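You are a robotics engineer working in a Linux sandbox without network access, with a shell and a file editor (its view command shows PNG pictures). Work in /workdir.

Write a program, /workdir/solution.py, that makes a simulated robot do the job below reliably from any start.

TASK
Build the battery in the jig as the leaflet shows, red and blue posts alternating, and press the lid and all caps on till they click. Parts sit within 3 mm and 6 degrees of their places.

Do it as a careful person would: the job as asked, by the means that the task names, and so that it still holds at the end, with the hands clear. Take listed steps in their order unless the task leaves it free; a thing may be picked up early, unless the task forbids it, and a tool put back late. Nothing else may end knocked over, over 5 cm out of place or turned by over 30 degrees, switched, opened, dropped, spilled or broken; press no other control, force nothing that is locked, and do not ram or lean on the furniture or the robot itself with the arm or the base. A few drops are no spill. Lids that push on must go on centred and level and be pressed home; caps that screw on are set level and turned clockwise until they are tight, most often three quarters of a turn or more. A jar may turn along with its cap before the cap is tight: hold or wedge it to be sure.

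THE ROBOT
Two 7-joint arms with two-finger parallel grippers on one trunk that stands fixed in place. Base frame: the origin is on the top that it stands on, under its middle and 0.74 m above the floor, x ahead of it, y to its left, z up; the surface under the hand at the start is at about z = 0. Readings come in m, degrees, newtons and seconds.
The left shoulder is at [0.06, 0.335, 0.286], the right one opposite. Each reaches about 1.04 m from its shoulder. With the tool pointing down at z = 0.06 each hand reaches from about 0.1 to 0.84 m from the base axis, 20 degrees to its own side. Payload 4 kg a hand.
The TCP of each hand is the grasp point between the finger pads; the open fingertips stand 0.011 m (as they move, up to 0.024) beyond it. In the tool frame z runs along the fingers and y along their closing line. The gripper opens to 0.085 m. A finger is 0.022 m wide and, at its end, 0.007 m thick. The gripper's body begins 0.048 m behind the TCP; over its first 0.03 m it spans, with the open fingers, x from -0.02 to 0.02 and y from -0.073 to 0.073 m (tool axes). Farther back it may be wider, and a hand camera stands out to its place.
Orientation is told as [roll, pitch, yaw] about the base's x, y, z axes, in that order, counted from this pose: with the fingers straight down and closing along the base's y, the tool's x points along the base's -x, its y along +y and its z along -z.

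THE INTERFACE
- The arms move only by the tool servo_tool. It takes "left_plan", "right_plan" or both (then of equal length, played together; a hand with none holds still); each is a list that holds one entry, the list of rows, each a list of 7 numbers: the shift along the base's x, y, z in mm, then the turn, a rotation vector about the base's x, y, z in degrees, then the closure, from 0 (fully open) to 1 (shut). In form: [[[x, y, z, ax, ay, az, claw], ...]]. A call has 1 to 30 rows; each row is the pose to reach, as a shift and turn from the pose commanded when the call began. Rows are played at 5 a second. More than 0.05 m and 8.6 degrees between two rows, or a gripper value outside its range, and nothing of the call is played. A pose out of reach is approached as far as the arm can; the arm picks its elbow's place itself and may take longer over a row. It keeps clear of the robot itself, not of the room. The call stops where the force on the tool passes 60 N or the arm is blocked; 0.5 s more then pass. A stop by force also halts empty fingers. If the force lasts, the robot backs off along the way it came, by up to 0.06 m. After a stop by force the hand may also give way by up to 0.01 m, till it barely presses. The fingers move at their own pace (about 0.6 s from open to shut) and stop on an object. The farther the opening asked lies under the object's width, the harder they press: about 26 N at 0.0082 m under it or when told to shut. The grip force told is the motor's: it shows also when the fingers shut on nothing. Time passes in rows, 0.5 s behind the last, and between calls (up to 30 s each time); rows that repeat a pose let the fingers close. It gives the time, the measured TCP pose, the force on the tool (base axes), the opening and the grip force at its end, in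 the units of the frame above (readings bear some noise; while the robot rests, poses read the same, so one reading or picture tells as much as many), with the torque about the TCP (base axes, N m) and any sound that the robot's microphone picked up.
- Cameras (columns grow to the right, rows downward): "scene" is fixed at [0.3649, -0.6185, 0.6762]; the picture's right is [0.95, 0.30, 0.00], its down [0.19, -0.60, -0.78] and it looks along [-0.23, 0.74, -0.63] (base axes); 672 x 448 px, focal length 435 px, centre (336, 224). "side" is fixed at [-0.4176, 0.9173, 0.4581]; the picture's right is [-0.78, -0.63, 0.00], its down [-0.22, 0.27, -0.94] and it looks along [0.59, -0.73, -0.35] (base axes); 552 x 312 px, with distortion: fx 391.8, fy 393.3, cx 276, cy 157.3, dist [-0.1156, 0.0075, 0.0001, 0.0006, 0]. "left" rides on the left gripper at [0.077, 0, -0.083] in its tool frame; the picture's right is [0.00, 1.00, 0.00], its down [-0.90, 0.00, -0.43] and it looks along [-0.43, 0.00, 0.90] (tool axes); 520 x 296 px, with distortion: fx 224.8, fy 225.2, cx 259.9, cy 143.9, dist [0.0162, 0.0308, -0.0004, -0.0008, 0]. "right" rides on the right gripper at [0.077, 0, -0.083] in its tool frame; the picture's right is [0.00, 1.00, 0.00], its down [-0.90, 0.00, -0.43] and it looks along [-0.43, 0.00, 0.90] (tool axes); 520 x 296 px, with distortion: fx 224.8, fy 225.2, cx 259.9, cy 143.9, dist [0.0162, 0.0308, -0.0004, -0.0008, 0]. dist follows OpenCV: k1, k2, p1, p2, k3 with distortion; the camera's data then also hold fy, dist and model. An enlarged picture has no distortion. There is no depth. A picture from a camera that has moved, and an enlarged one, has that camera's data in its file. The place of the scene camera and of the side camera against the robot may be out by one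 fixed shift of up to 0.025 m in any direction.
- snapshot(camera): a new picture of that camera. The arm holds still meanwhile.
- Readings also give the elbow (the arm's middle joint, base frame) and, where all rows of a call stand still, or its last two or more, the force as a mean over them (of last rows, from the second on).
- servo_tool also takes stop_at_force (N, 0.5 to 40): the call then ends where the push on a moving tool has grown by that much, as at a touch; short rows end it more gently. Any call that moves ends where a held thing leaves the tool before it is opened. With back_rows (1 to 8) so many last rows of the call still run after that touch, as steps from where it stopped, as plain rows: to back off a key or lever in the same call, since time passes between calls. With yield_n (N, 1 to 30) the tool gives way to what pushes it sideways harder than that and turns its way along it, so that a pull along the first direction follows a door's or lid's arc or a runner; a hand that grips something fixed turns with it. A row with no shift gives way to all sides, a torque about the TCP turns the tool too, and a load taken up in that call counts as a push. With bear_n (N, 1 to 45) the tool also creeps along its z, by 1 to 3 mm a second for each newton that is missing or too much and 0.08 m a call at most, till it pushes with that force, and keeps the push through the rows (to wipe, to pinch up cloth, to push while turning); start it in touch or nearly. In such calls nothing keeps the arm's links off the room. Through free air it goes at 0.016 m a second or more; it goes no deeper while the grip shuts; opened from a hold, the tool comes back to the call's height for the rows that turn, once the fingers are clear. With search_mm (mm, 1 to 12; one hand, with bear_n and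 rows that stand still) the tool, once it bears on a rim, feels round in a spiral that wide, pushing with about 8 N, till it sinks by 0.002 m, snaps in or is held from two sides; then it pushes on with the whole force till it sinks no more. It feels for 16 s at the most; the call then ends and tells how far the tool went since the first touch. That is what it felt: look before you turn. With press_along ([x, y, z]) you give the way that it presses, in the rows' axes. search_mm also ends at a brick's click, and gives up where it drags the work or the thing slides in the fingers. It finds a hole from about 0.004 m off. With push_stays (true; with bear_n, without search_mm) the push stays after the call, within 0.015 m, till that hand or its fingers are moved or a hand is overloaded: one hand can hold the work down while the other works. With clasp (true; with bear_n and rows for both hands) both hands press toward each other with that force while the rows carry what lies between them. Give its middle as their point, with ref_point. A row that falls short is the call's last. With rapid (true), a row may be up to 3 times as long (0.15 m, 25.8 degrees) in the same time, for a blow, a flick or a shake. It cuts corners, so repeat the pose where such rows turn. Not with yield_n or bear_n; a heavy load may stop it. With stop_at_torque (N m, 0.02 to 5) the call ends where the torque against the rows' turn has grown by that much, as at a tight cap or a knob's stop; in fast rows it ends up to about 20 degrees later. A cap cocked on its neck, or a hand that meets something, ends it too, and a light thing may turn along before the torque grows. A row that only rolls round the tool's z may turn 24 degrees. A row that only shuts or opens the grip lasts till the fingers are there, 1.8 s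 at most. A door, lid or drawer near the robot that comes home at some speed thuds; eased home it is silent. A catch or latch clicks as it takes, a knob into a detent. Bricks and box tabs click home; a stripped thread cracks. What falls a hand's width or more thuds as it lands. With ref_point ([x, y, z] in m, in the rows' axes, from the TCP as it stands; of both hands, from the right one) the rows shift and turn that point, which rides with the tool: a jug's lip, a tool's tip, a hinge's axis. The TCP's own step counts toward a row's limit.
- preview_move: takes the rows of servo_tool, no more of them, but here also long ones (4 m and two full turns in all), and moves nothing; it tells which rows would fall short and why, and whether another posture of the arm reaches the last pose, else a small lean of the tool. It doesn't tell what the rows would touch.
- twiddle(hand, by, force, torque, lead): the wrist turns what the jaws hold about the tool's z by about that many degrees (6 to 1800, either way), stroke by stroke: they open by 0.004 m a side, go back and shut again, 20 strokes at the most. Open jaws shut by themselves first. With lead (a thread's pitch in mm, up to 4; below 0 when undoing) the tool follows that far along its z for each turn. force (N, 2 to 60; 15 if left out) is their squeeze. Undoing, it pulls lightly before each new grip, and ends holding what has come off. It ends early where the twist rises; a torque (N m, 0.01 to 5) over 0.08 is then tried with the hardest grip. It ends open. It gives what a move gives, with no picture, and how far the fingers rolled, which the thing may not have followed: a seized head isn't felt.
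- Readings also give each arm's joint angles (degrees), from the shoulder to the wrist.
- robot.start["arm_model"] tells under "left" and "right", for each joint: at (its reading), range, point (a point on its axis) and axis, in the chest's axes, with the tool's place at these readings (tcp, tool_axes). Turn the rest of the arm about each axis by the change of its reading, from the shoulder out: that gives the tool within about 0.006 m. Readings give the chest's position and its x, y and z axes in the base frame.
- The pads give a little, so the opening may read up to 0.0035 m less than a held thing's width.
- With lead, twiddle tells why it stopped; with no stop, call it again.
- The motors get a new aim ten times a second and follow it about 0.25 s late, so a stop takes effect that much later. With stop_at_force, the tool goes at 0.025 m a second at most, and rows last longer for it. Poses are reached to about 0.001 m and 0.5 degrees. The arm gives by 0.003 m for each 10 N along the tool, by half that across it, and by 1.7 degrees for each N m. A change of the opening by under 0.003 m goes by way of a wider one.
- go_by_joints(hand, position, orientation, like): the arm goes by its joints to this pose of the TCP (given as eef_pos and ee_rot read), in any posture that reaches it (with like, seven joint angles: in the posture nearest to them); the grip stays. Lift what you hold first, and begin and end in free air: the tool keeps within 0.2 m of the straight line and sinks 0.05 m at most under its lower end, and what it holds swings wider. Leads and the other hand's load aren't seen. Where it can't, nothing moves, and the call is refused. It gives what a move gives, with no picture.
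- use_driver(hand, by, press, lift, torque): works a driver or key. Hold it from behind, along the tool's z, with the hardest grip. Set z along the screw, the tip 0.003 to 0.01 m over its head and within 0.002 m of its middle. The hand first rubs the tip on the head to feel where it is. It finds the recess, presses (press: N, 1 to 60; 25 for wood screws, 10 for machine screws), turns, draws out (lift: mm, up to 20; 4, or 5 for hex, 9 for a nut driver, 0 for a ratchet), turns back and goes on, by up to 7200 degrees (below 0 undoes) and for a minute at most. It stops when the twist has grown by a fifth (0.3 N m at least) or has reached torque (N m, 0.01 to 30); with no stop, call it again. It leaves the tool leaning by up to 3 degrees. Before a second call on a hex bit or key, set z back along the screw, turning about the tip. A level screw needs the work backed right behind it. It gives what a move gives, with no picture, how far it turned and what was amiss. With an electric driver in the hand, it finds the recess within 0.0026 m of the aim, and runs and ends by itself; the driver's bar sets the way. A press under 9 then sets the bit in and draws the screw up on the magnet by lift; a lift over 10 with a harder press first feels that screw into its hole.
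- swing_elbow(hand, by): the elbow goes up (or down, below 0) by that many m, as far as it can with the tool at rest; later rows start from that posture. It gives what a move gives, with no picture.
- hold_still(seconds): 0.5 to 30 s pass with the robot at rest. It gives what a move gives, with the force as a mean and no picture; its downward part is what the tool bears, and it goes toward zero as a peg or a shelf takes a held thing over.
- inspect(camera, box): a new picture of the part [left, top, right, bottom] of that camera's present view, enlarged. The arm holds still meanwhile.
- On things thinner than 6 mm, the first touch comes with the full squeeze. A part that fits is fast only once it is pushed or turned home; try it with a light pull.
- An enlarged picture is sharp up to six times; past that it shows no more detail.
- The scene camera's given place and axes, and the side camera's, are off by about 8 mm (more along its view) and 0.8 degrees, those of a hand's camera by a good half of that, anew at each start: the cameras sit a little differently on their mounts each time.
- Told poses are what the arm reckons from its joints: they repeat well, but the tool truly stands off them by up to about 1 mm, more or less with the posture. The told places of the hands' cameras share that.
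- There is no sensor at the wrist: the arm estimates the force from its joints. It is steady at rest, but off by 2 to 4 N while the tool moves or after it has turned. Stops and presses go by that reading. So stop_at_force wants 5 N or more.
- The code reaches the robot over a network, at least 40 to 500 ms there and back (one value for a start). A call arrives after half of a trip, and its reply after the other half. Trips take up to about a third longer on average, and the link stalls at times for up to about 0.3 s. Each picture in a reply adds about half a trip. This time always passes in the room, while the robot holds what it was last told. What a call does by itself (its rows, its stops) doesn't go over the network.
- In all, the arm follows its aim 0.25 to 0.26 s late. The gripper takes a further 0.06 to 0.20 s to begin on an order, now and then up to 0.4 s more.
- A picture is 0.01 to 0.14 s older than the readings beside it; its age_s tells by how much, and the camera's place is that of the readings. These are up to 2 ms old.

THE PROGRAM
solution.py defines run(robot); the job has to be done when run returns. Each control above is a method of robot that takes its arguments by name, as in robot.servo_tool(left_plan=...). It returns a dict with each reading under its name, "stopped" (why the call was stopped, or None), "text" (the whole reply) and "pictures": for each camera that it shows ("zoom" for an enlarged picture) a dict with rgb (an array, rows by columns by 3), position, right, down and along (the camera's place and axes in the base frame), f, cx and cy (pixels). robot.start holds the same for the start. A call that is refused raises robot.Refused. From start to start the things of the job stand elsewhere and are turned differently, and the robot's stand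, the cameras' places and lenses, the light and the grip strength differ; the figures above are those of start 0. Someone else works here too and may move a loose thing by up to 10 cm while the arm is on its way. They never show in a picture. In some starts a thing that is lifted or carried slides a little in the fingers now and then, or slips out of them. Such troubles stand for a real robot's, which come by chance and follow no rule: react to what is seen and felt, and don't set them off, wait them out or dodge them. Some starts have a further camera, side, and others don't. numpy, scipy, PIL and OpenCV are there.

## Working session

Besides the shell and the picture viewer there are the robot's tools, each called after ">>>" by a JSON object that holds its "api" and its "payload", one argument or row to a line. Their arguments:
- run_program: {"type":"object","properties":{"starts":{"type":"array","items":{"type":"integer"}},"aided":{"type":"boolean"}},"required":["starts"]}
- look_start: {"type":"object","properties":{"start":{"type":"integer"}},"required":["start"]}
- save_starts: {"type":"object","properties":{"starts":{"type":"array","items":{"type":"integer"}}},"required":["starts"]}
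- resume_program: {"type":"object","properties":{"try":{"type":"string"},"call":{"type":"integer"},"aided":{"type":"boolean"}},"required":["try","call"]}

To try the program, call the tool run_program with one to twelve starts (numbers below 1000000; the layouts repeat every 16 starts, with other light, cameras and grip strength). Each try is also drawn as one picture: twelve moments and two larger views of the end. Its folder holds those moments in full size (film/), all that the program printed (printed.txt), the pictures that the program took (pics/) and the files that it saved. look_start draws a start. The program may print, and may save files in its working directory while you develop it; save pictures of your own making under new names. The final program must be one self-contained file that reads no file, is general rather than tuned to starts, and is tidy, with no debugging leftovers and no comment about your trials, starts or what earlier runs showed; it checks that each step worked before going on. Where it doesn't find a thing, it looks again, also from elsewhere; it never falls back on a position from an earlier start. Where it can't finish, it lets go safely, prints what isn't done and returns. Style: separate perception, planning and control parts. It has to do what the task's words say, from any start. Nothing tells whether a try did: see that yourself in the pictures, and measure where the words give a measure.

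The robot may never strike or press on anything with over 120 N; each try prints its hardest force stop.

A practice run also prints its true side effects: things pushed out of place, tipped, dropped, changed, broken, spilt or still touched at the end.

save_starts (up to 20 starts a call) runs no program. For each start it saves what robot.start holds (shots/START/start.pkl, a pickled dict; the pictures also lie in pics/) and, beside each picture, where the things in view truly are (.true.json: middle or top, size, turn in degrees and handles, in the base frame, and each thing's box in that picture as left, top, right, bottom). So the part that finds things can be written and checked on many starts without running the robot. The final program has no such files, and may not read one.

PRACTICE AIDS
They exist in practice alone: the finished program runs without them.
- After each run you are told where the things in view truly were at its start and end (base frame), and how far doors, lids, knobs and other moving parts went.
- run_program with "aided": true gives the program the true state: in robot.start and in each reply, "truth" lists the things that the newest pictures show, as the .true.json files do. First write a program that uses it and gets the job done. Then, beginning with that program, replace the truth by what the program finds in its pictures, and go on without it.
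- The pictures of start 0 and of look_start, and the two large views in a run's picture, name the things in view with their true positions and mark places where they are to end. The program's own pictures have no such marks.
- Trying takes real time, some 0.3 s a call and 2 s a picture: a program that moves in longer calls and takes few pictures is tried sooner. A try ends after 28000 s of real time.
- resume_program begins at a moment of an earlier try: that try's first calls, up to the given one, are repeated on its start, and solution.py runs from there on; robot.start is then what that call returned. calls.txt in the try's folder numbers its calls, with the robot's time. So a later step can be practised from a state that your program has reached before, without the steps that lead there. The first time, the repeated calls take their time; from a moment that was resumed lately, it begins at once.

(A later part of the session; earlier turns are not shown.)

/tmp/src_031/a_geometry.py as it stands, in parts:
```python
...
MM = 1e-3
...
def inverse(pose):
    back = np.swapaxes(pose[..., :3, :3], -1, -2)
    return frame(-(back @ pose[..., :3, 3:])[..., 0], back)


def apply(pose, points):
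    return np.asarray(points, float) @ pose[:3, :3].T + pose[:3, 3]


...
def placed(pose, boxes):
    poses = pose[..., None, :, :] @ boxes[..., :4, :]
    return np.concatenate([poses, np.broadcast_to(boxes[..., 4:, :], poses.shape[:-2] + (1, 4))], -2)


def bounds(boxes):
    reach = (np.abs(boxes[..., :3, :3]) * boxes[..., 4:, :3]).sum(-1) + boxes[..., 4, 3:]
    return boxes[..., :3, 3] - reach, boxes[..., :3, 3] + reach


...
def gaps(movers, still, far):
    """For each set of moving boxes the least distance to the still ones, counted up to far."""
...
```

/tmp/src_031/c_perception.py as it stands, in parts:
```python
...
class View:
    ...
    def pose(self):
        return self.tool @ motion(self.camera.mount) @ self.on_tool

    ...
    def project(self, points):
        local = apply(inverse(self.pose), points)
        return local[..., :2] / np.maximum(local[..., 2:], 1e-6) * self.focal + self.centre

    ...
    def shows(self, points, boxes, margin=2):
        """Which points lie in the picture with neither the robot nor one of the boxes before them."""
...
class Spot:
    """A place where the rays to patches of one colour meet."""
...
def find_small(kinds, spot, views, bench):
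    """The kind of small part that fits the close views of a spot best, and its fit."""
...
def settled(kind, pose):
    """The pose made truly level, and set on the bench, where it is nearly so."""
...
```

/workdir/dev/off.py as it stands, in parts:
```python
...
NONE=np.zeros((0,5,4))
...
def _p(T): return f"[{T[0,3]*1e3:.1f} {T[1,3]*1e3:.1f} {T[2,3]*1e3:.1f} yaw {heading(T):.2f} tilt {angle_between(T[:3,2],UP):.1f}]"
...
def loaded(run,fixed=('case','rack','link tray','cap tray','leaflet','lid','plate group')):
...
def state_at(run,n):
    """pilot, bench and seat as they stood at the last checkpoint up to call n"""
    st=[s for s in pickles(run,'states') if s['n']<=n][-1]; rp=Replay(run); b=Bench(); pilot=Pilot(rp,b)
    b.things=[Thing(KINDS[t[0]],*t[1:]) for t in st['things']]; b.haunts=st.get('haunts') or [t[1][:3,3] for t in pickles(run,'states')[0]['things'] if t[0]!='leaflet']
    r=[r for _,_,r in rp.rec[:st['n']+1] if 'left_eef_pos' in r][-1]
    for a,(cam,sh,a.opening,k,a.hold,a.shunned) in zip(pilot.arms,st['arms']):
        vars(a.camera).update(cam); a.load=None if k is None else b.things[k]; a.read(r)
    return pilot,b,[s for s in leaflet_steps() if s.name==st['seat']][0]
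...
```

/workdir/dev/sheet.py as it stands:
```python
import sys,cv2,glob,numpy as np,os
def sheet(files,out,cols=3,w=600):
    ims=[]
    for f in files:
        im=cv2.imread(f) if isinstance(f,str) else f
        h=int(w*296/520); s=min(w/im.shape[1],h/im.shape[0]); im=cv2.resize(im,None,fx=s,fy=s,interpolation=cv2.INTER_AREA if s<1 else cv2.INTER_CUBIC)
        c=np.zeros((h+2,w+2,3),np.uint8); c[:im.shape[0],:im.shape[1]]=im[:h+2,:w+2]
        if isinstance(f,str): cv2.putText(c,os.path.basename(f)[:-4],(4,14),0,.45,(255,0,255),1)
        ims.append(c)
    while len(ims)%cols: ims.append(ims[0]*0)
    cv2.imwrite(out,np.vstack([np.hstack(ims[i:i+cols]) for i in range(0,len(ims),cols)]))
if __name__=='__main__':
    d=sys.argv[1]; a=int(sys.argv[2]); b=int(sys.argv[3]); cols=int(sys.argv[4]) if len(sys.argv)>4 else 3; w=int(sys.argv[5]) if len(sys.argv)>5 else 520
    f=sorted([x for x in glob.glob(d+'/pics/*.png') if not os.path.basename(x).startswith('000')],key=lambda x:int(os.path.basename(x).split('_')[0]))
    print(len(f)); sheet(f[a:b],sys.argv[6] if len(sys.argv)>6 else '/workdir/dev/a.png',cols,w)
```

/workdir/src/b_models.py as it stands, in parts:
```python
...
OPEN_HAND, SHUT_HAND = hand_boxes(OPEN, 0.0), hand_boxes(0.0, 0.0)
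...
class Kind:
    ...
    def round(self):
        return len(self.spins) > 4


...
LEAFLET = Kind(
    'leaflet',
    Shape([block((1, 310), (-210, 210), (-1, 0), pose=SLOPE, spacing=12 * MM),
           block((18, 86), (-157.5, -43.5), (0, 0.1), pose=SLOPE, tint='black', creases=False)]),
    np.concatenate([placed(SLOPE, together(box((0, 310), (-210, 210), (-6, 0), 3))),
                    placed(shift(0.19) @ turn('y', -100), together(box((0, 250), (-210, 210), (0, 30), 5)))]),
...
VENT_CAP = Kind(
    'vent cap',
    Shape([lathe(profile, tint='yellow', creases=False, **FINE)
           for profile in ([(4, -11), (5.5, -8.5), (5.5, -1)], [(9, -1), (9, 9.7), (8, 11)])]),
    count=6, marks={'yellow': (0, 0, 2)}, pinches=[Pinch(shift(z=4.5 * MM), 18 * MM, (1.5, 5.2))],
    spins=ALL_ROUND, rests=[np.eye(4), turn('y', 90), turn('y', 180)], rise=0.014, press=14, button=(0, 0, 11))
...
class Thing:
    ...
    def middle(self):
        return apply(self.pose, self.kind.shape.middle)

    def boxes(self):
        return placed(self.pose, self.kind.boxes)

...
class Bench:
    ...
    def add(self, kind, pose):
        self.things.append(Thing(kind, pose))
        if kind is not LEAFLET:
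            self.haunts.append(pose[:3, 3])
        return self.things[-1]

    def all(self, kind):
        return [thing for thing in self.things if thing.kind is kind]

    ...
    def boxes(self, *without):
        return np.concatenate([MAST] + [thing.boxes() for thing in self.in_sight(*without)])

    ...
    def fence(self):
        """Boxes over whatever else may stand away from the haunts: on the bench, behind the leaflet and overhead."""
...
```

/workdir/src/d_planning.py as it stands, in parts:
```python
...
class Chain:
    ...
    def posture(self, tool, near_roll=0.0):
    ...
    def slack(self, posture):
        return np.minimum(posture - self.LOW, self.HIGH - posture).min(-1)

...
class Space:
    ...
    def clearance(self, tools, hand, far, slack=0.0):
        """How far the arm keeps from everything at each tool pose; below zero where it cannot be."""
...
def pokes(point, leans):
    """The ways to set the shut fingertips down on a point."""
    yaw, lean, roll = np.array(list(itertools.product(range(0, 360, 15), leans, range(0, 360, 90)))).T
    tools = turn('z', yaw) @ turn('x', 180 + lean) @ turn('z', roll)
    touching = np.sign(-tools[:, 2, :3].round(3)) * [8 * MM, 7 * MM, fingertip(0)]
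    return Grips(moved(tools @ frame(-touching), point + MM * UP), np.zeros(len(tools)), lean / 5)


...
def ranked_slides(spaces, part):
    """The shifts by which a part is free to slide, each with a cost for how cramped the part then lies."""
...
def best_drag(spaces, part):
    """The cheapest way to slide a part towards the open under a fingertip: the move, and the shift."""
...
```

View /workdir/runs/032_start84/film.png

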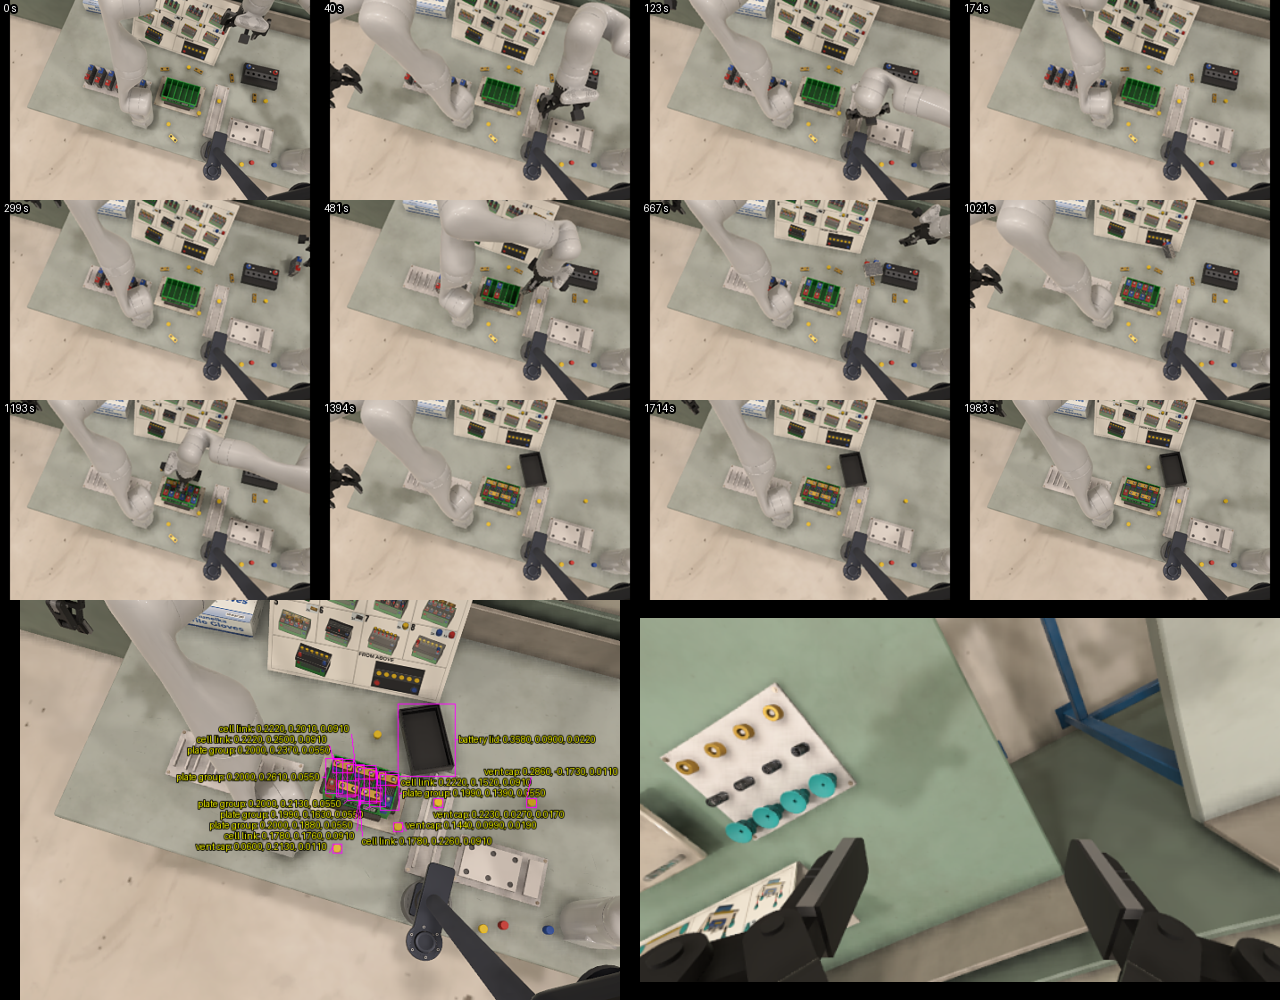

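```bash
cd /workdir && cat src/c_perception.py
```

```text
# ======================================================================================================
# Perception
# ======================================================================================================

HUES = {'yellow': (48, 21), 'red': (2, 16), 'blue': (220, 24), 'green': (122, 32)}
CONTRASTS = {'yellow': (3, 1, -4), 'red': (2, -1, -1), 'blue': (-3, -1, 4), 'green': (-1, 2, -1), 'black': (-1, -1, -1)}
TINTED = 0.35


def tint_of(rgb, tint):
    """How strongly pixels show a colour."""
    hue, saturation, value = np.moveaxis(cv2.cvtColor(rgb, cv2.COLOR_RGB2HSV), -1, 0)
    if tint == 'black':
        return 100 / (value + 70)
    middle, width = HUES[tint]
    glare = np.maximum(value / 180, 1) ** 2
    return saturation * glare * value / (value + 10) * np.clip((width + 5 - np.abs(wrap(hue - middle))) / 5, 0, 1)


def told_pose(picture):
    u, _, vt = np.linalg.svd(np.c_[picture['right'], picture['down'], picture['along']])
    return frame(picture['position'], u @ vt)


class Camera:
    """A hand's camera. Its mount is the shift and turn, about the TCP, by which it sits off its told place."""

    def __init__(self, picture, tool):
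        self.on_tool = inverse(tool) @ told_pose(picture)
        self.focal, self.centre = picture['f'], np.array([picture['cx'], picture['cy']])
        self.size = np.array(picture['rgb'].shape[1::-1])
        self.mount, self.gain = np.zeros(6), np.ones(3)

    def lens(self, tools):
        return tools @ motion(self.mount) @ self.on_tool

    def pixels(self, tools, points):
        """Where the points show from each tool pose, and how far ahead of the lens they are."""
        poses = self.lens(tools)
        local = (points - poses[..., None, :3, 3]) @ poses[..., :3, :3]
        depth = np.maximum(local[..., 2:], MM)
        return local[..., :2] / depth * self.focal + self.centre, depth[..., 0]


class View:
    """One picture without distortion, with the boxes of the robot as it stood."""

    def __init__(self, picture, camera, tool, robot):
        self.rgb, self.camera, self.tool, self.robot = picture['rgb'], camera, tool, robot
        self.on_tool = inverse(tool) @ told_pose(picture)
        self.focal, self.centre = picture['f'], np.array([picture['cx'], picture['cy']]) - 0.5
        self.size = np.array(self.rgb.shape[1::-1])

    @property
    def pose(self):
        return self.tool @ motion(self.camera.mount) @ self.on_tool

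    @property
    def eye(self):
        return self.pose[:3, 3]

    def smooth(self):
        return cv2.GaussianBlur((self.rgb * self.camera.gain).astype(np.float32), (0, 0), 0.8)

    def clear(self):
        """A coarse mask of where the robot does not stand before the bench."""
        columns, rows = np.meshgrid(*[np.arange(2, size + 4, 4.0) for size in self.size])
        rays = self.rays(np.c_[columns.ravel(), rows.ravel()])
        ends = self.eye + rays / np.maximum(-rays[:, 2:] / max(self.eye[2] - 0.015, 0.12), 1)
        return ~blocked(ends, self.eye, self.robot, 3 * MM).any(0).reshape(rows.shape)

    def clear_at(self, pixels):
        inside = np.clip(pixels, 2, self.size - 3)
        cells = (inside // 4).astype(int)
        return (inside == pixels).all(-1) & self.clear[cells[..., 1], cells[..., 0]]

    def mask(self, tint):
        return (tint_of(self.smooth(), tint) > TINTED).astype(np.uint8)

    def project(self, points):
        local = apply(inverse(self.pose), points)
        return local[..., :2] / np.maximum(local[..., 2:], 1e-6) * self.focal + self.centre

    def rays(self, pixels):
        return unit(np.c_[(pixels - self.centre) / self.focal, np.ones(len(pixels))] @ self.pose[:3, :3].T)

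    def colours(self, points):
        return cv2.remap(self.smooth(), self.project(points).astype(np.float32), None, cv2.INTER_LINEAR)

    def pixel_size(self, point):
        return norm(point - self.eye) / self.focal

    def shows(self, points, boxes, margin=2):
        """Which points lie in the picture with neither the robot nor one of the boxes before them."""
        pixels = self.project(points)
        shown = ((pixels > margin) & (pixels < self.size - 1 - margin)).all(-1)
        if shown.any():
            boxes, points = np.concatenate([boxes, self.robot]), points[shown]
            middle = points.mean(0)
            boxes = boxes[blocked(middle, self.eye, boxes, norm(points - middle).max() + 2 * MM)[:, 0]]
            shown[shown] = ~blocked(points, self.eye, boxes).any(0)
        return shown


# ---- Fitting a shape to the edges in pictures ---------------------------------------------------------

def match_edges(shape, pose, view, boxes, reach, backdrop=NOTHING):
    """The shape's visible edge points, their outward directions, and how far out the picture has each edge.

    That offset is nan where no edge is within reach. Coloured edges do not show before the backdrop's boxes.
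    """
    points, outward, tints = shape.edges(apply(inverse(pose), view.eye))
    points, outward = apply(pose, points), outward @ pose[:3, :3].T
    pixel = view.pixel_size(apply(pose, shape.middle))
    reach = max(reach, 2 * pixel)
    step = max(pixel / 2, reach / 24)
    shown = view.shows(points, boxes, reach / pixel + 4)
    beside = points + 0.5 * MM * outward + 4 * MM * unit(view.eye - points)
    shown &= (tints == '') | ~blocked(beside, 3 * points - 2 * view.eye, backdrop).any(0)
    points, outward, tints = points[shown], outward[shown], tints[shown]
    if not len(points):
        return points, outward, np.zeros(0)
    offsets = np.arange(-round(reach / step) - 5, round(reach / step) + 6) * step
    line = points[:, None] + offsets[:, None] * outward[:, None]
    along = np.cross(outward, unit(view.eye - points))[:, None] * 3 * step
    profile = (view.colours(line - along) + view.colours(line) + view.colours(line + along)) / 3
    offsets, fall = offsets[5:-5], profile[:, 4:-6] - profile[:, 6:-4]
    slope, score = norm(fall), np.ones(fall.shape[:2])
    for tint in set(tints) - {''}:
        strength = tint_of(profile[tints == tint], tint)
        slope[tints == tint] = np.maximum(fall[tints == tint] @ unit(CONTRASTS[tint]), 0)
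        score[tints == tint] = 1.5 * np.clip((strength[:, :-10] - strength[:, 10:]) / 0.3, 0, 1)
    score *= slope / (slope + 6 + 0.06 * profile[:, 5:-5].mean(-1))
    score[:, 1:-1] *= (slope[:, 1:-1] >= slope[:, 2:]) & (slope[:, 1:-1] > slope[:, :-2])
    score[:, [0, -1]] = 0
    rows, best = np.arange(len(points)), (score * np.exp(-(offsets / reach) ** 2))[:, 1:-1].argmax(1) + 1
    before, peak, after = slope[rows, best - 1], slope[rows, best], slope[rows, best + 1]
    found = offsets[best] + step / 2 * (before - after) / np.minimum(before + after - 2 * peak, -1e-6)
    return points, outward, np.where(score[rows, best] > 0.25, found, np.nan)


def spread(*values):
    """How far a fit may move: along x, y and z in mm, then about them in degrees."""
    return np.r_[np.multiply(values[:3], MM), np.radians(values[3:])]


ANY_WAY = spread(10, 10, 10, 20, 20, 20)
ON_BENCH = spread(30, 30, 0.5, 0.05, 0.05, 20)


@dataclass
class Fit:
    pose: np.ndarray
    support: float


def fit(shape, pose, views, boxes, reach, freedom=ANY_WAY, about=None, cameras=(), backdrop=NOTHING):
    """Moves a pose till the shape's edges lie on those in the views; support is the share that then do.

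    The freedom is told in the frame `about`. Each view may shift a little, as the arm's readings do, and the
    cameras named may turn on their mounts.
    """
    about = frame(apply(pose, shape.middle)) if about is None else about
    pixels = [view.pixel_size(about[:3, 3]) for view in views]
    play = [np.full(3, 0.2 * MM + 2e-3 * norm(view.eye - about[:3, 3])) for view in views]
    if len(views) == 1:
        play[0][:] = 1e-6
    prior = np.concatenate([freedom, *play, np.full(3 * len(cameras), np.radians(0.6))]) ** -2.0
    state = np.concatenate([np.zeros(6 + 3 * len(views))] + [camera.mount[3:] for camera in cameras])
    mounts = {camera: slice(len(state) - 3 * k - 3, len(state) - 3 * k) for k, camera in enumerate(cameras[::-1])}
    start, support = pose, 0.0
    for reach in np.geomspace(reach, 0.6 * MM, 2 + int(1.7 * np.log2(reach / MM + 1))):
        slopes, misses, scales, weights, looked = [], [], [], [], 0
        for k, view in enumerate(views):
            own = slice(6 + 3 * k, 9 + 3 * k)
            points, outward, miss = match_edges(shape, moved(pose, state[own]), view, boxes, reach, backdrop)
            looked += len(miss)
            found = np.isfinite(miss)
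            points, outward = points[found], outward[found]
            slope = np.zeros((len(points), len(state)))
            slope[:, :6], slope[:, own] = edge_slopes(points, outward, about), outward
            if view.camera in mounts:
                slope[:, mounts[view.camera]] = -edge_slopes(points, outward, view.tool)[:, 3:]
            slopes.append(slope)
            misses.append(miss[found])
            scales.append(np.full(len(points), max(reach / 3, 0.8 * pixels[k])))
            weights.append(np.full(len(points), 100 / max(len(miss), 100)))
        slope, miss, scale, weight = map(np.concatenate, (slopes, misses, scales, weights))
        change = np.zeros(len(state))
        for slackness in (3, 2, 1.5, 1, 1):
            weighted = slope.T * weight / scale ** 2 / (1 + ((miss - slope @ change) / scale / slackness) ** 2) ** 2
            change = np.linalg.solve(weighted @ slope + np.diag(prior), weighted @ miss - prior * state)
        state += change
        pose = about @ motion(state) @ inverse(about) @ start
        for camera, own in mounts.items():
            camera.mount[3:] = state[own]
        met = np.abs(miss - slope @ change) < np.maximum(1.5 * scale, 0.55 * MM / len(views))
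        support = met.sum() / max(looked, min(12 * len(views), 30))
    return Fit(pose, support)


def edge_slopes(points, outward, about):
    """How fast edge points move outward for shifts and turns in the given frame."""
    return np.c_[outward @ about[:3, :3], np.cross(points - about[:3, 3], outward) @ about[:3, :3]]


def best_fit(shape, poses, views, boxes, reach, keep=3, backdrop=NOTHING, **options):
    """The best of the fits that begin at the most promising of the poses."""
    def promise(pose):
        misses = np.concatenate([match_edges(shape, pose, view, boxes, reach, backdrop)[2] for view in views])
        return np.nansum(np.exp(-(2 * misses / reach) ** 2)) / max(len(misses), 30)

    poses = sorted(poses, key=promise)[-keep:] if len(poses) > keep else poses
    return max((fit(shape, pose, views, boxes, reach, backdrop=backdrop, **options) for pose in poses),
               key=lambda found: found.support)


def balance_colours(views):
    """Sets a camera's gains so that the bench and the floor, which fill most of its wide views, are grey."""
    pixels = np.concatenate([view.rgb[::4, ::4].reshape(-1, 3) for view in views]).astype(float)
    views[0].camera.gain = 175 / np.median(pixels[pixels.sum(1) >= np.median(pixels.sum(1))], axis=0)


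def mount_by_fingers(views, width):
    """Shifts a camera on its mount till the open fingers, the same in all its wide views, are where they show."""
    view = copy.copy(views[0])
    view.camera.mount = np.zeros(6)
    view.rgb, view.robot = np.percentile([other.rgb for other in views], 70, axis=0), NOTHING
    tried = np.array(list(itertools.product(range(-20, 21, 5), range(-20, 21, 5), (-12, 0, 12)))) * MM
    found = best_fit(pads(width), moved(view.tool, tried @ view.pose[:3, :3].T), [view], NOTHING, 5 * MM,
                     freedom=spread(20, 20, 20, 0.01, 0.01, 0.01), about=view.tool)
    view.camera.mount[:3] = -(inverse(view.tool) @ found.pose)[:3, 3]
    return found.support


def set_up_camera(views, width):
    """Sets a camera's colours and place from its wide views. Tells whether that worked."""
    if len(views) < 3:
        return False
    balance_colours(views)
    return mount_by_fingers(views, width) > 0.6


# ---- Finding the fixtures in wide views ---------------------------------------------------------------

class Overhead:
    """The bench as if seen from straight above, put together from wide views."""

    CELL = 3 * MM

    def __init__(self, views):
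        self.views = views
        self.grid = np.stack(np.meshgrid(np.arange(-32, 224), np.arange(-320, 320), 0, indexing='ij'),
                             -1)[:, :, 0] * self.CELL

    def mean(self, height, measure):
        points, total, count = self.grid + height * UP, 0.0, 1.0
        for view in self.views:
            seen = view.clear_at(view.project(points))
            total, count = total + measure(view.colours(points)) * seen, count + seen
        return total / count

    def patch(self, tint, height, size):
        """The middle of the largest patch of a colour."""
        strength = cv2.GaussianBlur(self.mean(height, lambda rgb: tint_of(rgb, tint) > TINTED) ** 3,
                                    (0, 0), size / self.CELL)
        return self.grid.reshape(-1, 3)[strength.argmax()]

    def edges(self, height):
        """Edges at that height, as complex numbers whose angle is twice the edge's direction."""
        def measure(rgb):
            light = np.log(rgb + 20)
            square = ((cv2.Sobel(light, -1, 0, 1) * 1j - cv2.Sobel(light, -1, 1, 0)) ** 2).sum(-1)
            return square / (np.abs(square) + 0.08)
        return self.mean(height, measure)

    def places(self, shape, jig, boxes):
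        """The poses near the jig and square to it at which a shape's top edges best meet those beside the boxes."""
        s = shape.samples
        s = s[(np.abs(s[:, 5]) < 0.01) & (np.maximum(s[:, 8], s[:, 11]) > 0.3)]
        heights = s[:, 2].round(3)
        points = self.grid.reshape(-1, 3)
        free = ~np.any([blocked(points, points + UP, piece[None]) for piece in boxes], 0).reshape(self.grid.shape[:2])
        spectra = {height: fft2((self.edges(height) * free).astype(np.complex64)) for height in set(heights)}
        found = []
        for yaw in heading(jig) + np.arange(0, 360, 90):
            cells = np.rint(apply(turn('z', yaw), s[:, :3]) / self.CELL).astype(int)
            directions = ((s[:, 3] + 1j * s[:, 4]) * np.exp(1j * np.radians(yaw))) ** 2
            product = 0
            for height, spectrum in spectra.items():
                template = np.zeros_like(spectrum)
                np.add.at(template, tuple(cells[heights == height, :2].T), directions[heights == height])
                product = product + spectrum * fft2(template).conj()
            scores = ifft2(product).real.ravel() / len(s) * (norm(points - jig[:3, 3]) < 0.45)
            found += [Fit(level(points[k], yaw), scores[k]) for k in np.argsort(scores)[-40:]]
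        return distinct(sorted(found, key=lambda place: -place.support), 6,
                        lambda a, b: distance(a.pose, b.pose) < 0.02 and turn_between(a.pose, b.pose) < 8)


def distinct(items, count, alike):
    """The first so many items of which no two are alike."""
    kept = []
    for item in items:
        if len(kept) < count and not any(alike(item, other) for other in kept):
            kept.append(item)
    return kept


def find_case(views):
    """The green case, to a few mm."""
    middle = Overhead(views).patch('green', 0.07, 0.03)
    poses = [level(middle, yaw) for yaw in range(-90, 90, 10)]
    return best_fit(CASE.shape, poses, views, MAST, 0.02, freedom=spread(30, 30, 5, 0.05, 0.05, 20))


def find_tray(kind, views, jig, boxes):
    """The fit of a tray. Its support is a blend of those in the overhead picture and in the views."""
    fits = [(place, fit(kind.shape, place.pose, views, boxes, 6 * MM, ON_BENCH))
            for place in Overhead(views).places(kind.shape, jig, boxes)]
    return max((Fit(found.pose, (3 * place.support + found.support) / 4) for place, found in fits),
               key=lambda found: found.support)


def label_to_front(pose, views, boxes):
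    """The case's pose, turned so that the wall with the red and the blue mark is its front."""
    def evidence(case):
        votes = [0.0]
        for view, tint in itertools.product(views, CASE.marks):
            point = case.mark(tint)[None]
            if angle_between(view.eye - point[0], -case.pose[:3, 0]) < 82 and view.shows(point, boxes)[0]:
                colour = view.colours(point[None])
                votes.append((tint_of(colour, tint) - tint_of(colour, 'green')).item())
        return np.mean(votes)
    return max((Thing(CASE, pose @ turn('z', yaw)) for yaw in (0, 180)), key=evidence).pose


# ---- Finding the parts by their colours ---------------------------------------------------------------

@dataclass(eq=False)
class Spot:
    """A place where the rays to patches of one colour meet."""

    tint: str
    point: np.ndarray
    votes: float


def patches(view, tint, known):
    """The pixels of each patch of a colour that none of the known things accounts for."""
    mask = view.mask(tint)
    for thing in known:
        if angle_between(thing.middle - view.eye, view.pose[:3, 2]) < 60:
            rim_width = 1 + round(1.5 * MM / view.pixel_size(thing.middle))
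            for solid in thing.kind.shape.solids:
                if solid.tint == tint:
                    hull = cv2.convexHull(np.rint(view.project(apply(thing.pose, solid.vertices))).astype(np.int32))
                    cv2.polylines(cv2.fillConvexPoly(mask, hull, 0), [hull], True, 0, 2 * rim_width)
    count, labels, stats, _ = cv2.connectedComponentsWithStats(mask)
    return [np.argwhere(labels == k)[:, ::-1] for k in range(1, count) if stats[k, cv2.CC_STAT_AREA] > 7]


def meeting(eyes_a, rays_a, eyes_b, rays_b):
    """Where pairs of rays come closest, and by how much they miss each other."""
    cosine = (rays_a * rays_b).sum(1)
    on_a, on_b = ((rays * (eyes_b - eyes_a)).sum(1) for rays in (rays_a, rays_b))
    sine2 = np.maximum(1 - cosine ** 2, 1e-9)
    a = eyes_a + ((on_a - cosine * on_b) / sine2)[:, None] * rays_a
    b = eyes_b + ((cosine * on_a - on_b) / sine2)[:, None] * rays_b
    return (a + b) / 2, np.where(sine2 > 0.02, norm(a - b), np.inf)


def find_spots(views, tint, known, least=1.55):
    """Spots of a colour, about as large as a cap or a link; those on which most views agree come first."""
    screens = np.concatenate([MAST[2:]] + [thing.boxes() for thing in known if thing.kind is LEAFLET])
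    sightings = np.array([np.r_[view.eye, view.rays(pixels.mean(0)[None])[0], len(pixels) / view.focal ** 2]
                          for view in views for pixels in patches(view, tint, known)
                          if view.clear_at(pixels).mean() > 0.6]).reshape(-1, 7)
    sightings = sightings[sightings[:, 5] < -0.3]
    floor = sightings[:, :3] - sightings[:, 3:6] * (sightings[:, 2:3] - 0.012) / sightings[:, 5:6]
    free = ~blocked(floor, sightings[:, :3], screens).any(0)
    eyes, rays, sizes = np.split(sightings[free], [3, 6], axis=1)
    first, second = np.triu_indices(len(rays), 1)
    points, miss = meeting(eyes[first], rays[first], eyes[second], rays[second])
    points = np.r_[points[(miss < 7 * MM) & (points[:, 2] > -0.008) & (points[:, 2] < 0.14)], floor[free]]
    ways = points[:, None] - eyes
    areas = sizes[:, 0] * (norm(ways) / MM) ** 2
    votes = np.maximum(1 - (norm(np.cross(ways, rays)) / (8 * MM)) ** 2, 0) * (areas > 50) * (areas < 2500)
    spots = []
    while votes.size and votes.sum(1).max() > least:
        k = votes.sum(1).argmax()
        across = (np.eye(3) - rays[:, :, None] * rays[:, None]) * votes[k, :, None, None]
        pull = np.linalg.solve(across.sum(0) + 0.01 * np.eye(3), np.einsum('nij,nj->i', across, ways[k]))
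        spots.append(Spot(tint, points[k] - pull, votes[k].sum()))
        votes[:, votes[k] > 0] = 0
    return spots


def marked_poses(kind, red, blue):
    """The poses that put a kind's red and blue marks on two points, the upright one first."""
    def axes(a, b):
        return frame((a + b) / 2, pointing(b - a, UP))

    marks = [np.multiply(kind.marks[tint], MM) for tint in ('red', 'blue')]
    if abs(norm(blue - red) - norm(marks[1] - marks[0])) > 7 * MM:
        return []
    poses = axes(red, blue) @ turn('z', sorted(range(-180, 180, 15), key=abs)) @ inverse(axes(*marks))
    return [pose for pose in poses if kind.lowest(pose) > -0.2 * kind.shape.radius]


def find_marked(kind, views, known, boxes):
    """The fits of the things of a kind that have a red and a blue mark, the best first."""
    fits = []
    for red, blue in itertools.product(*[find_spots(views, tint, known) for tint in ('red', 'blue')]):
        if poses := marked_poses(kind, red.point, blue.point):
            near = [view for view in views if view.clear_at(view.project((red.point + blue.point) / 2))]
            if kind is not LEAFLET:
                fits.append(best_fit(kind.shape, poses, near or views, boxes, 6 * MM))
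            elif abs(red.point[2] + blue.point[2] - 2 * kind.marks['red'][2] * MM) < 0.025:
                pose = level(poses[0][:3, 3] * [1, 1, 0], heading(poses[0]))
                fits.append(fit(kind.shape, pose, views, boxes, 8 * MM, ON_BENCH))
    fits = sorted((found for found in fits if found.support > 0.66), key=lambda found: -found.support)
    return distinct(fits, kind.count, lambda a, b: distance(a.pose, b.pose) < 0.015)


def lying_poses(kind, spot):
    """The poses at rest that put one of a kind's marks under a spot."""
    turns = (turn('z', np.arange(0, 360, 10))[:, None] @ kind.rests).reshape(-1, 4, 4)[:, :3, :3]
    poses = frame(spot.point - 2 * MM * UP - turns @ kind.marks[spot.tint] * MM, turns)
    return [pose for pose in poses if kind.lowest(pose) > -0.01]


def find_large(kinds, spot, views, bench):
    """The kind of large part that fits the close views of a spot best, however it lies, and its fit."""
    reds, blues = ([other for other in find_spots(views, tint, bench.in_sight())
                    if norm(other.point - spot.point) < 0.15] for tint in ('red', 'blue'))
    choices = [(kind, marked_poses(kind, red.point, blue.point)) for kind in kinds for red in reds for blue in blues]
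    choices += [(kind, lying_poses(kind, other)) for kind in kinds for other in reds + blues]
    return max(((kind, best_fit(kind.shape, poses, views, bench.boxes(), 6 * MM)) for kind, poses in choices if poses),
               key=lambda found: found[1].support, default=(None, Fit(None, 0.0)))


def outline(view, spot, known, boxes):
    """Rows of a direction across the line of sight and how far the patch at the spot reaches that way."""
    sight, pixel = spot.point - view.eye, view.pixel_size(spot.point)
    found = patches(view, spot.tint, known)
    near = [(norm(pixels - view.project(spot.point)) * pixel < 14 * MM).sum() for pixels in found]
    if max(near, default=0) * (pixel / MM) ** 2 < 40:
        return np.zeros((0, 4))
    rays = view.rays(found[np.argmax(near)])
    points = rays * (sight @ sight / (rays @ sight))[:, None] - sight
    directions = ALL_ROUND[:, :3, 0] @ pointing(sight, view.pose[:3, 0]).T
    farthest = points[(points @ directions.T).argmax(0)]
    free = view.shows(spot.point + farthest + 3 * MM * directions - 0.02 * unit(sight), boxes)
    return np.c_[directions, (farthest * directions).sum(1)][free]


def outlined_poses(kind, point, outlines):
    """The poses of a small part that explain its outlines best; each of them may be shifted a little."""
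    directions, extents = np.split(np.concatenate(outlines), [3], axis=1)
    slopes = np.c_[directions, block_diag(*[rows[:, :3] for rows in outlines])]
    solver = np.linalg.solve(slopes.T @ slopes + np.diag([0.01] * 3 + [1.0] * 3 * len(outlines)), slopes.T)
    yaw, pitch, roll = np.mgrid[0:360:15, 0:181:15, 0:1 if kind.round else 180:15].reshape(3, -1)
    turns = (turn('z', yaw) @ turn('y', pitch) @ turn('x', roll))[:, :3, :3]
    vertices = turns @ kind.shape.vertices.T
    misses = extents.T - (directions @ vertices).max(2)
    shifts = misses @ solver.T
    sunk = np.maximum(-(point[2] + shifts[:, 2] + vertices[:, 2].min(1)) - 3 * MM, 0)
    order = np.argsort(np.abs(misses - shifts @ slopes.T).mean(1) + 0.2 * sunk)
    best = distinct(order[:300], 4, lambda a, b: np.abs(misses[a] - misses[b]).mean() < 0.3 * MM)
    return list(frame(point + shifts[best, :3], turns[best]))


def find_small(kinds, spot, views, bench):
    """The kind of small part that fits the close views of a spot best, and its fit."""
    known, boxes = bench.in_sight(), bench.boxes()
    nearby = [other for other in find_spots(views, spot.tint, known) if norm(other.point - spot.point) < 0.02]
    spot = max(nearby + [spot], key=lambda other: other.votes)
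    outlines = [rows for view in views if len(rows := outline(view, spot, known, boxes)) > 8]
    choices = list(itertools.combinations(outlines, 2)) + [outlines] * (len(outlines) > 2)
    return max(((kind, fit(kind.shape, pose, views, boxes, 3 * MM, backdrop=bench.backdrop(kind)))
                for kind in kinds for choice in choices for pose in outlined_poses(kind, spot.point, choice)),
               key=lambda found: found[1].support, default=(None, Fit(None, 0.0)))


def settled(kind, pose):
    """The pose made truly level, and set on the bench, where it is nearly so."""
    if kind.round and abs(pose[2, 2]) < 0.99:
        pose = pose @ turn('z', np.degrees(np.arctan2(-pose[2, 1], -pose[2, 0])))
    ups = np.concatenate([(pose @ kind.spins)[:, :3, :3] @ rest[2, :3] for rest in kind.rests])
    up = ups[ups[:, 2].argmax()]
    if angle_between(up, UP) < np.degrees(1.8 * MM / min(kind.shape.radius, 0.06)):
        middle = frame(apply(pose, kind.shape.middle))
        pose = middle @ motion(np.r_[0, 0, 0, np.cross(up, UP)]) @ inverse(middle) @ pose
    lowest = kind.lowest(pose)
    return moved(pose, -lowest * UP) if lowest < 2.5 * MM else pose
```

View /workdir/runs/032_start83/film.png

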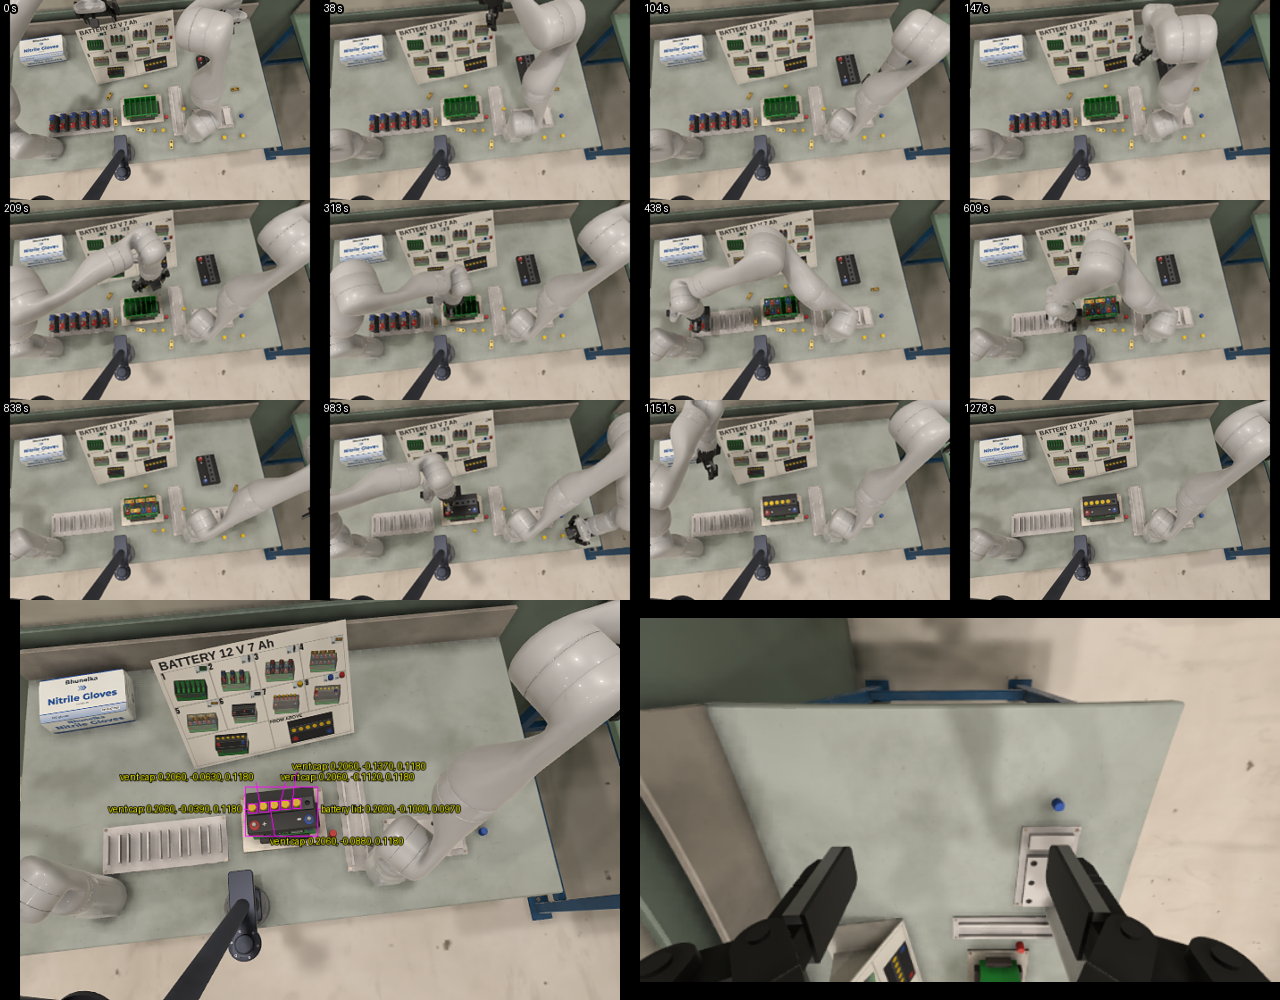

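```bash
cd /workdir && grep -E "add leaflet|find_small|add vent" runs/032_start83/log.txt | tail -3 | cut -c1-200; grep "add leaflet" runs/032_start83/log.txt; cd dev; cat > t35.py <<'E'
from off import *
from off import _p
V,pilot,b=loaded('032_start83')
L=b.all(LEAFLET)[0]; P=np.array([.421,.081,.012]); print(apply(inverse(L.pose),P))
ims=[]
for n,v in V.items():
    if n>509 and v.shows(P[None],NONE)[0] and apply(inverse(L.pose),v.eye)[1]>.2:
        im=v.rgb[...,::-1].copy(); cv2.circle(im,tuple(v.project(P).astype(int)),14,(255,0,255),1); cv2.putText(im,str(n),(4,20),0,.7,(255,0,255),2); ims.append(im)
sheet(ims[-9:],'a.png',3,520)
E
python3 t35.py
```

```text
847s #378 find_small yellow [ 259. -586.    6.] views [374, 376, 378] cell link [258.6 -586.5 3.1 yaw 149.8 tilt 179.1] 1.00 cpu 1.5
1264s #576 find_small yellow [420.  81.  12.] views [569, 571, 576] vent cap [420.8 79.2 10.8 yaw -107.2 tilt 89.6] 0.91 cpu 1.1
1264s #576 add vent cap [420.8 79.2 9.0 yaw 167.1 tilt 90.0] 
70s #51 add leaflet [382.4 -97.2 -0.4 yaw 7.8 tilt 0.0] 
[0.0624 0.1713 0.0124]
```

View /workdir/dev/a.png

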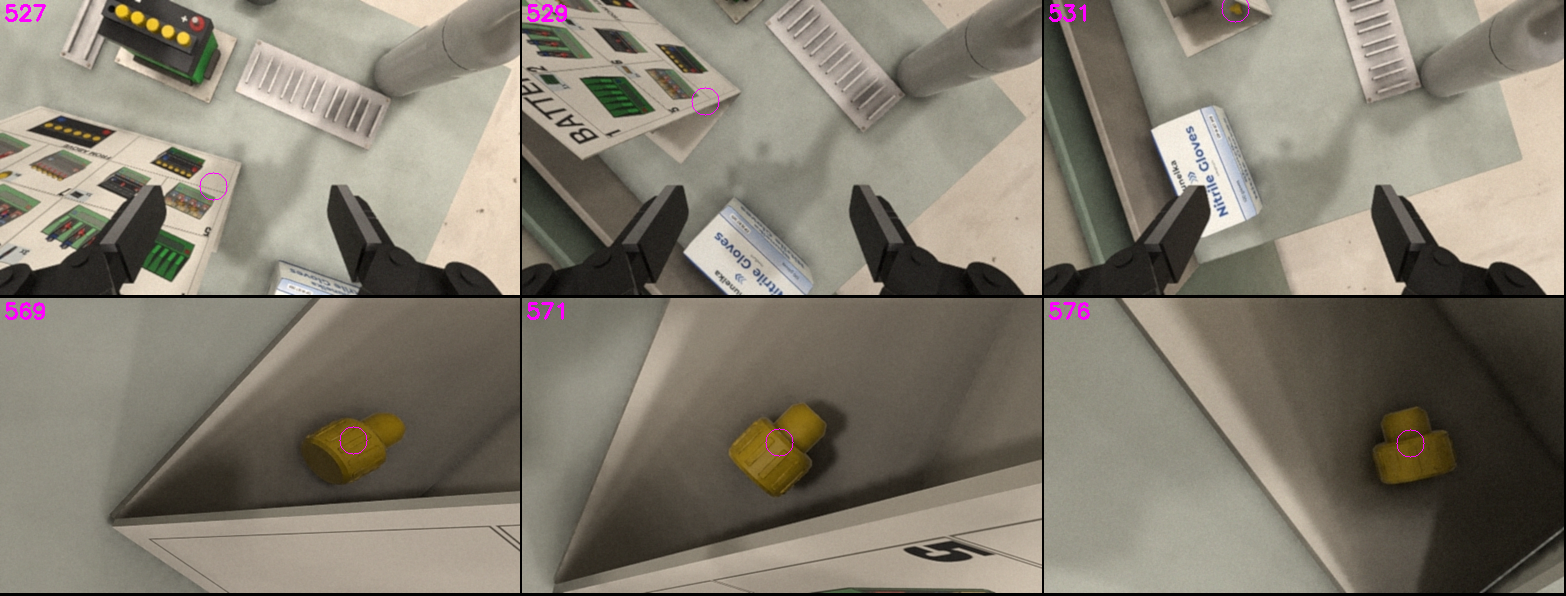

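```bash
cd /workdir/dev; cat > t36.py <<'E'
from off import *
from off import _p
pilot,b,seat=state_at('032_start83',576); V,_,_=loaded('032_start83')
k,f=find_small([VENT_CAP],Spot('yellow',np.array([.42,.081,.012]),3),[V[n] for n in (569,571,576)],b)
part=b.add(k,settled(k,f.pose)); print(part.pose, f.pose[:3,3]); L=b.all(LEAFLET)[0]; print(_p(L.pose))
spaces=pilot.spaces(part)
print([(s.round(2).tolist(),round(c)) for s,c in ranked_slides(spaces,part)])
top=np.r_[part.middle[:2],.018]; W=pokes(top,range(0,61,6))
for sp in spaces:
    cl=sp.clearance(W.poses,SHUT_HAND,5*MM); print((cl>0).sum(), cl.max())
    H=placed(W.poses,SHUT_HAND)
    ok=(sp.chain.slack(sp.chain.posture(W.poses))>0); print('slack',ok.sum()); ok&=bounds(H)[0][...,2].min(1)>0
    for name,ob in (('board',L.boxes()[:1]),('strut',L.boxes()[1:]),('fence',b.fence()),('all',sp.obstacles)):
        ok&=gaps(H,ob,MM)>0; print(name,ok.sum())
print(best_drag(spaces,part))
E
python3 t36.py; tail -5 ../runs/032_start83/log.txt | cut -c1-200
```

```text
[[-0.     -0.2489 -0.9685  0.4209]
 [ 0.     -0.9685  0.2489  0.0795]
 [-1.     -0.      0.      0.009 ]
 [ 0.      0.      0.      1.    ]] [0.4209 0.0795 0.0112]
[382.4 -97.2 -0.4 yaw 7.81 tilt 0.0]
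[([0.04, 0.0, 0.0], 9), ([0.04, 0.01, 0.0], 9), ([0.03, 0.02, 0.0], 9), ([0.03, 0.03, 0.0], 9), ([0.02, 0.03, 0.0], 11), ([0.01, 0.04, 0.0], 14), ([0.0, 0.04, 0.0], 16), ([-0.01, 0.04, 0.0], 17), ([-0.02, 0.03, 0.0], 18), ([-0.03, 0.03, 0.0], 20), ([-0.02, -0.03, 0.0], 20), ([-0.01, -0.04, 0.0], 18), ([-0.0, -0.04, 0.0], 17), ([0.01, -0.04, 0.0], 16), ([0.02, -0.03, 0.0], 14), ([0.03, -0.03, 0.0], 11), ([0.03, -0.02, 0.0], 9), ([0.04, -0.01, 0.0], 9)]
0 -0.0006935750346351577
slack 884
board 6
strut 0
fence 0
all 0
0 -0.0006935750346351577
slack 822
board 1
strut 0
fence 0
all 0
(Move(cost=inf, arm=None, tool=None, width=None, part=None), None)
1264s #575 go left [479.4 330.2 159.8 yaw -30.1 tilt 155.2] q [-21  17 -11 125 -36  23  72] 
1264s #576 find_small yellow [420.  81.  12.] views [569, 571, 576] vent cap [420.8 79.2 10.8 yaw -107.2 tilt 89.6] 0.91 cpu 1.1
1264s #576 add vent cap [420.8 79.2 9.0 yaw 167.1 tilt 90.0] 
1277s #577 go left [290.3 728.3 350.5 yaw -18.4 tilt 179.9] q [-51  20  13  74  -5  86  83] 
1277s #577 END cpu 197
```

```bash
cd /workdir/dev; cat > t35.py <<'E'
from off import *
from off import _p
C=[]
for run in ('032_start83','032_start84','032_start80','032_start76'):
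    V,pilot,b=loaded(run); L=b.all(LEAFLET)[0]
    for n,v in V.items():
        e=apply(inverse(L.pose),v.eye)
        P=apply(L.pose,np.array([[.15,np.sign(e[1])*.1,.02],[.15,np.sign(e[1])*.1,.1],[.2,np.sign(e[1])*.2,.0]]))
        if v.shows(P,NONE).all() and abs(e[1])>.25: C.append((abs(e[1])+e[0],run,v,L))
    del V; C=sorted(C,key=lambda c:-c[0])[:4]
ims=[]
for _,run,v,L in C:
    im=cv2.resize(v.rgb[...,::-1],None,fx=2,fy=2,interpolation=cv2.INTER_CUBIC)
    for bx in L.boxes():
        S=np.array(list(itertools.product((-1,1),repeat=3))); X=v.project(apply(bx[:4],S*(bx[4,:3]+bx[4,3])))*2
        for i in range(8):
            for j in range(i):
                if np.abs(S[i]-S[j]).sum()==2: cv2.line(im,tuple(np.clip(X[i],-1e4,1e4).astype(int)),tuple(np.clip(X[j],-1e4,1e4).astype(int)),(255,0,255),1)
    cv2.putText(im,f'{run} {v.n}',(4,20),0,.7,(255,0,255),2); ims.append(im)
sheet(ims,'a.png',2,800)
E
python3 t35.py
```

```text
(no output)
```

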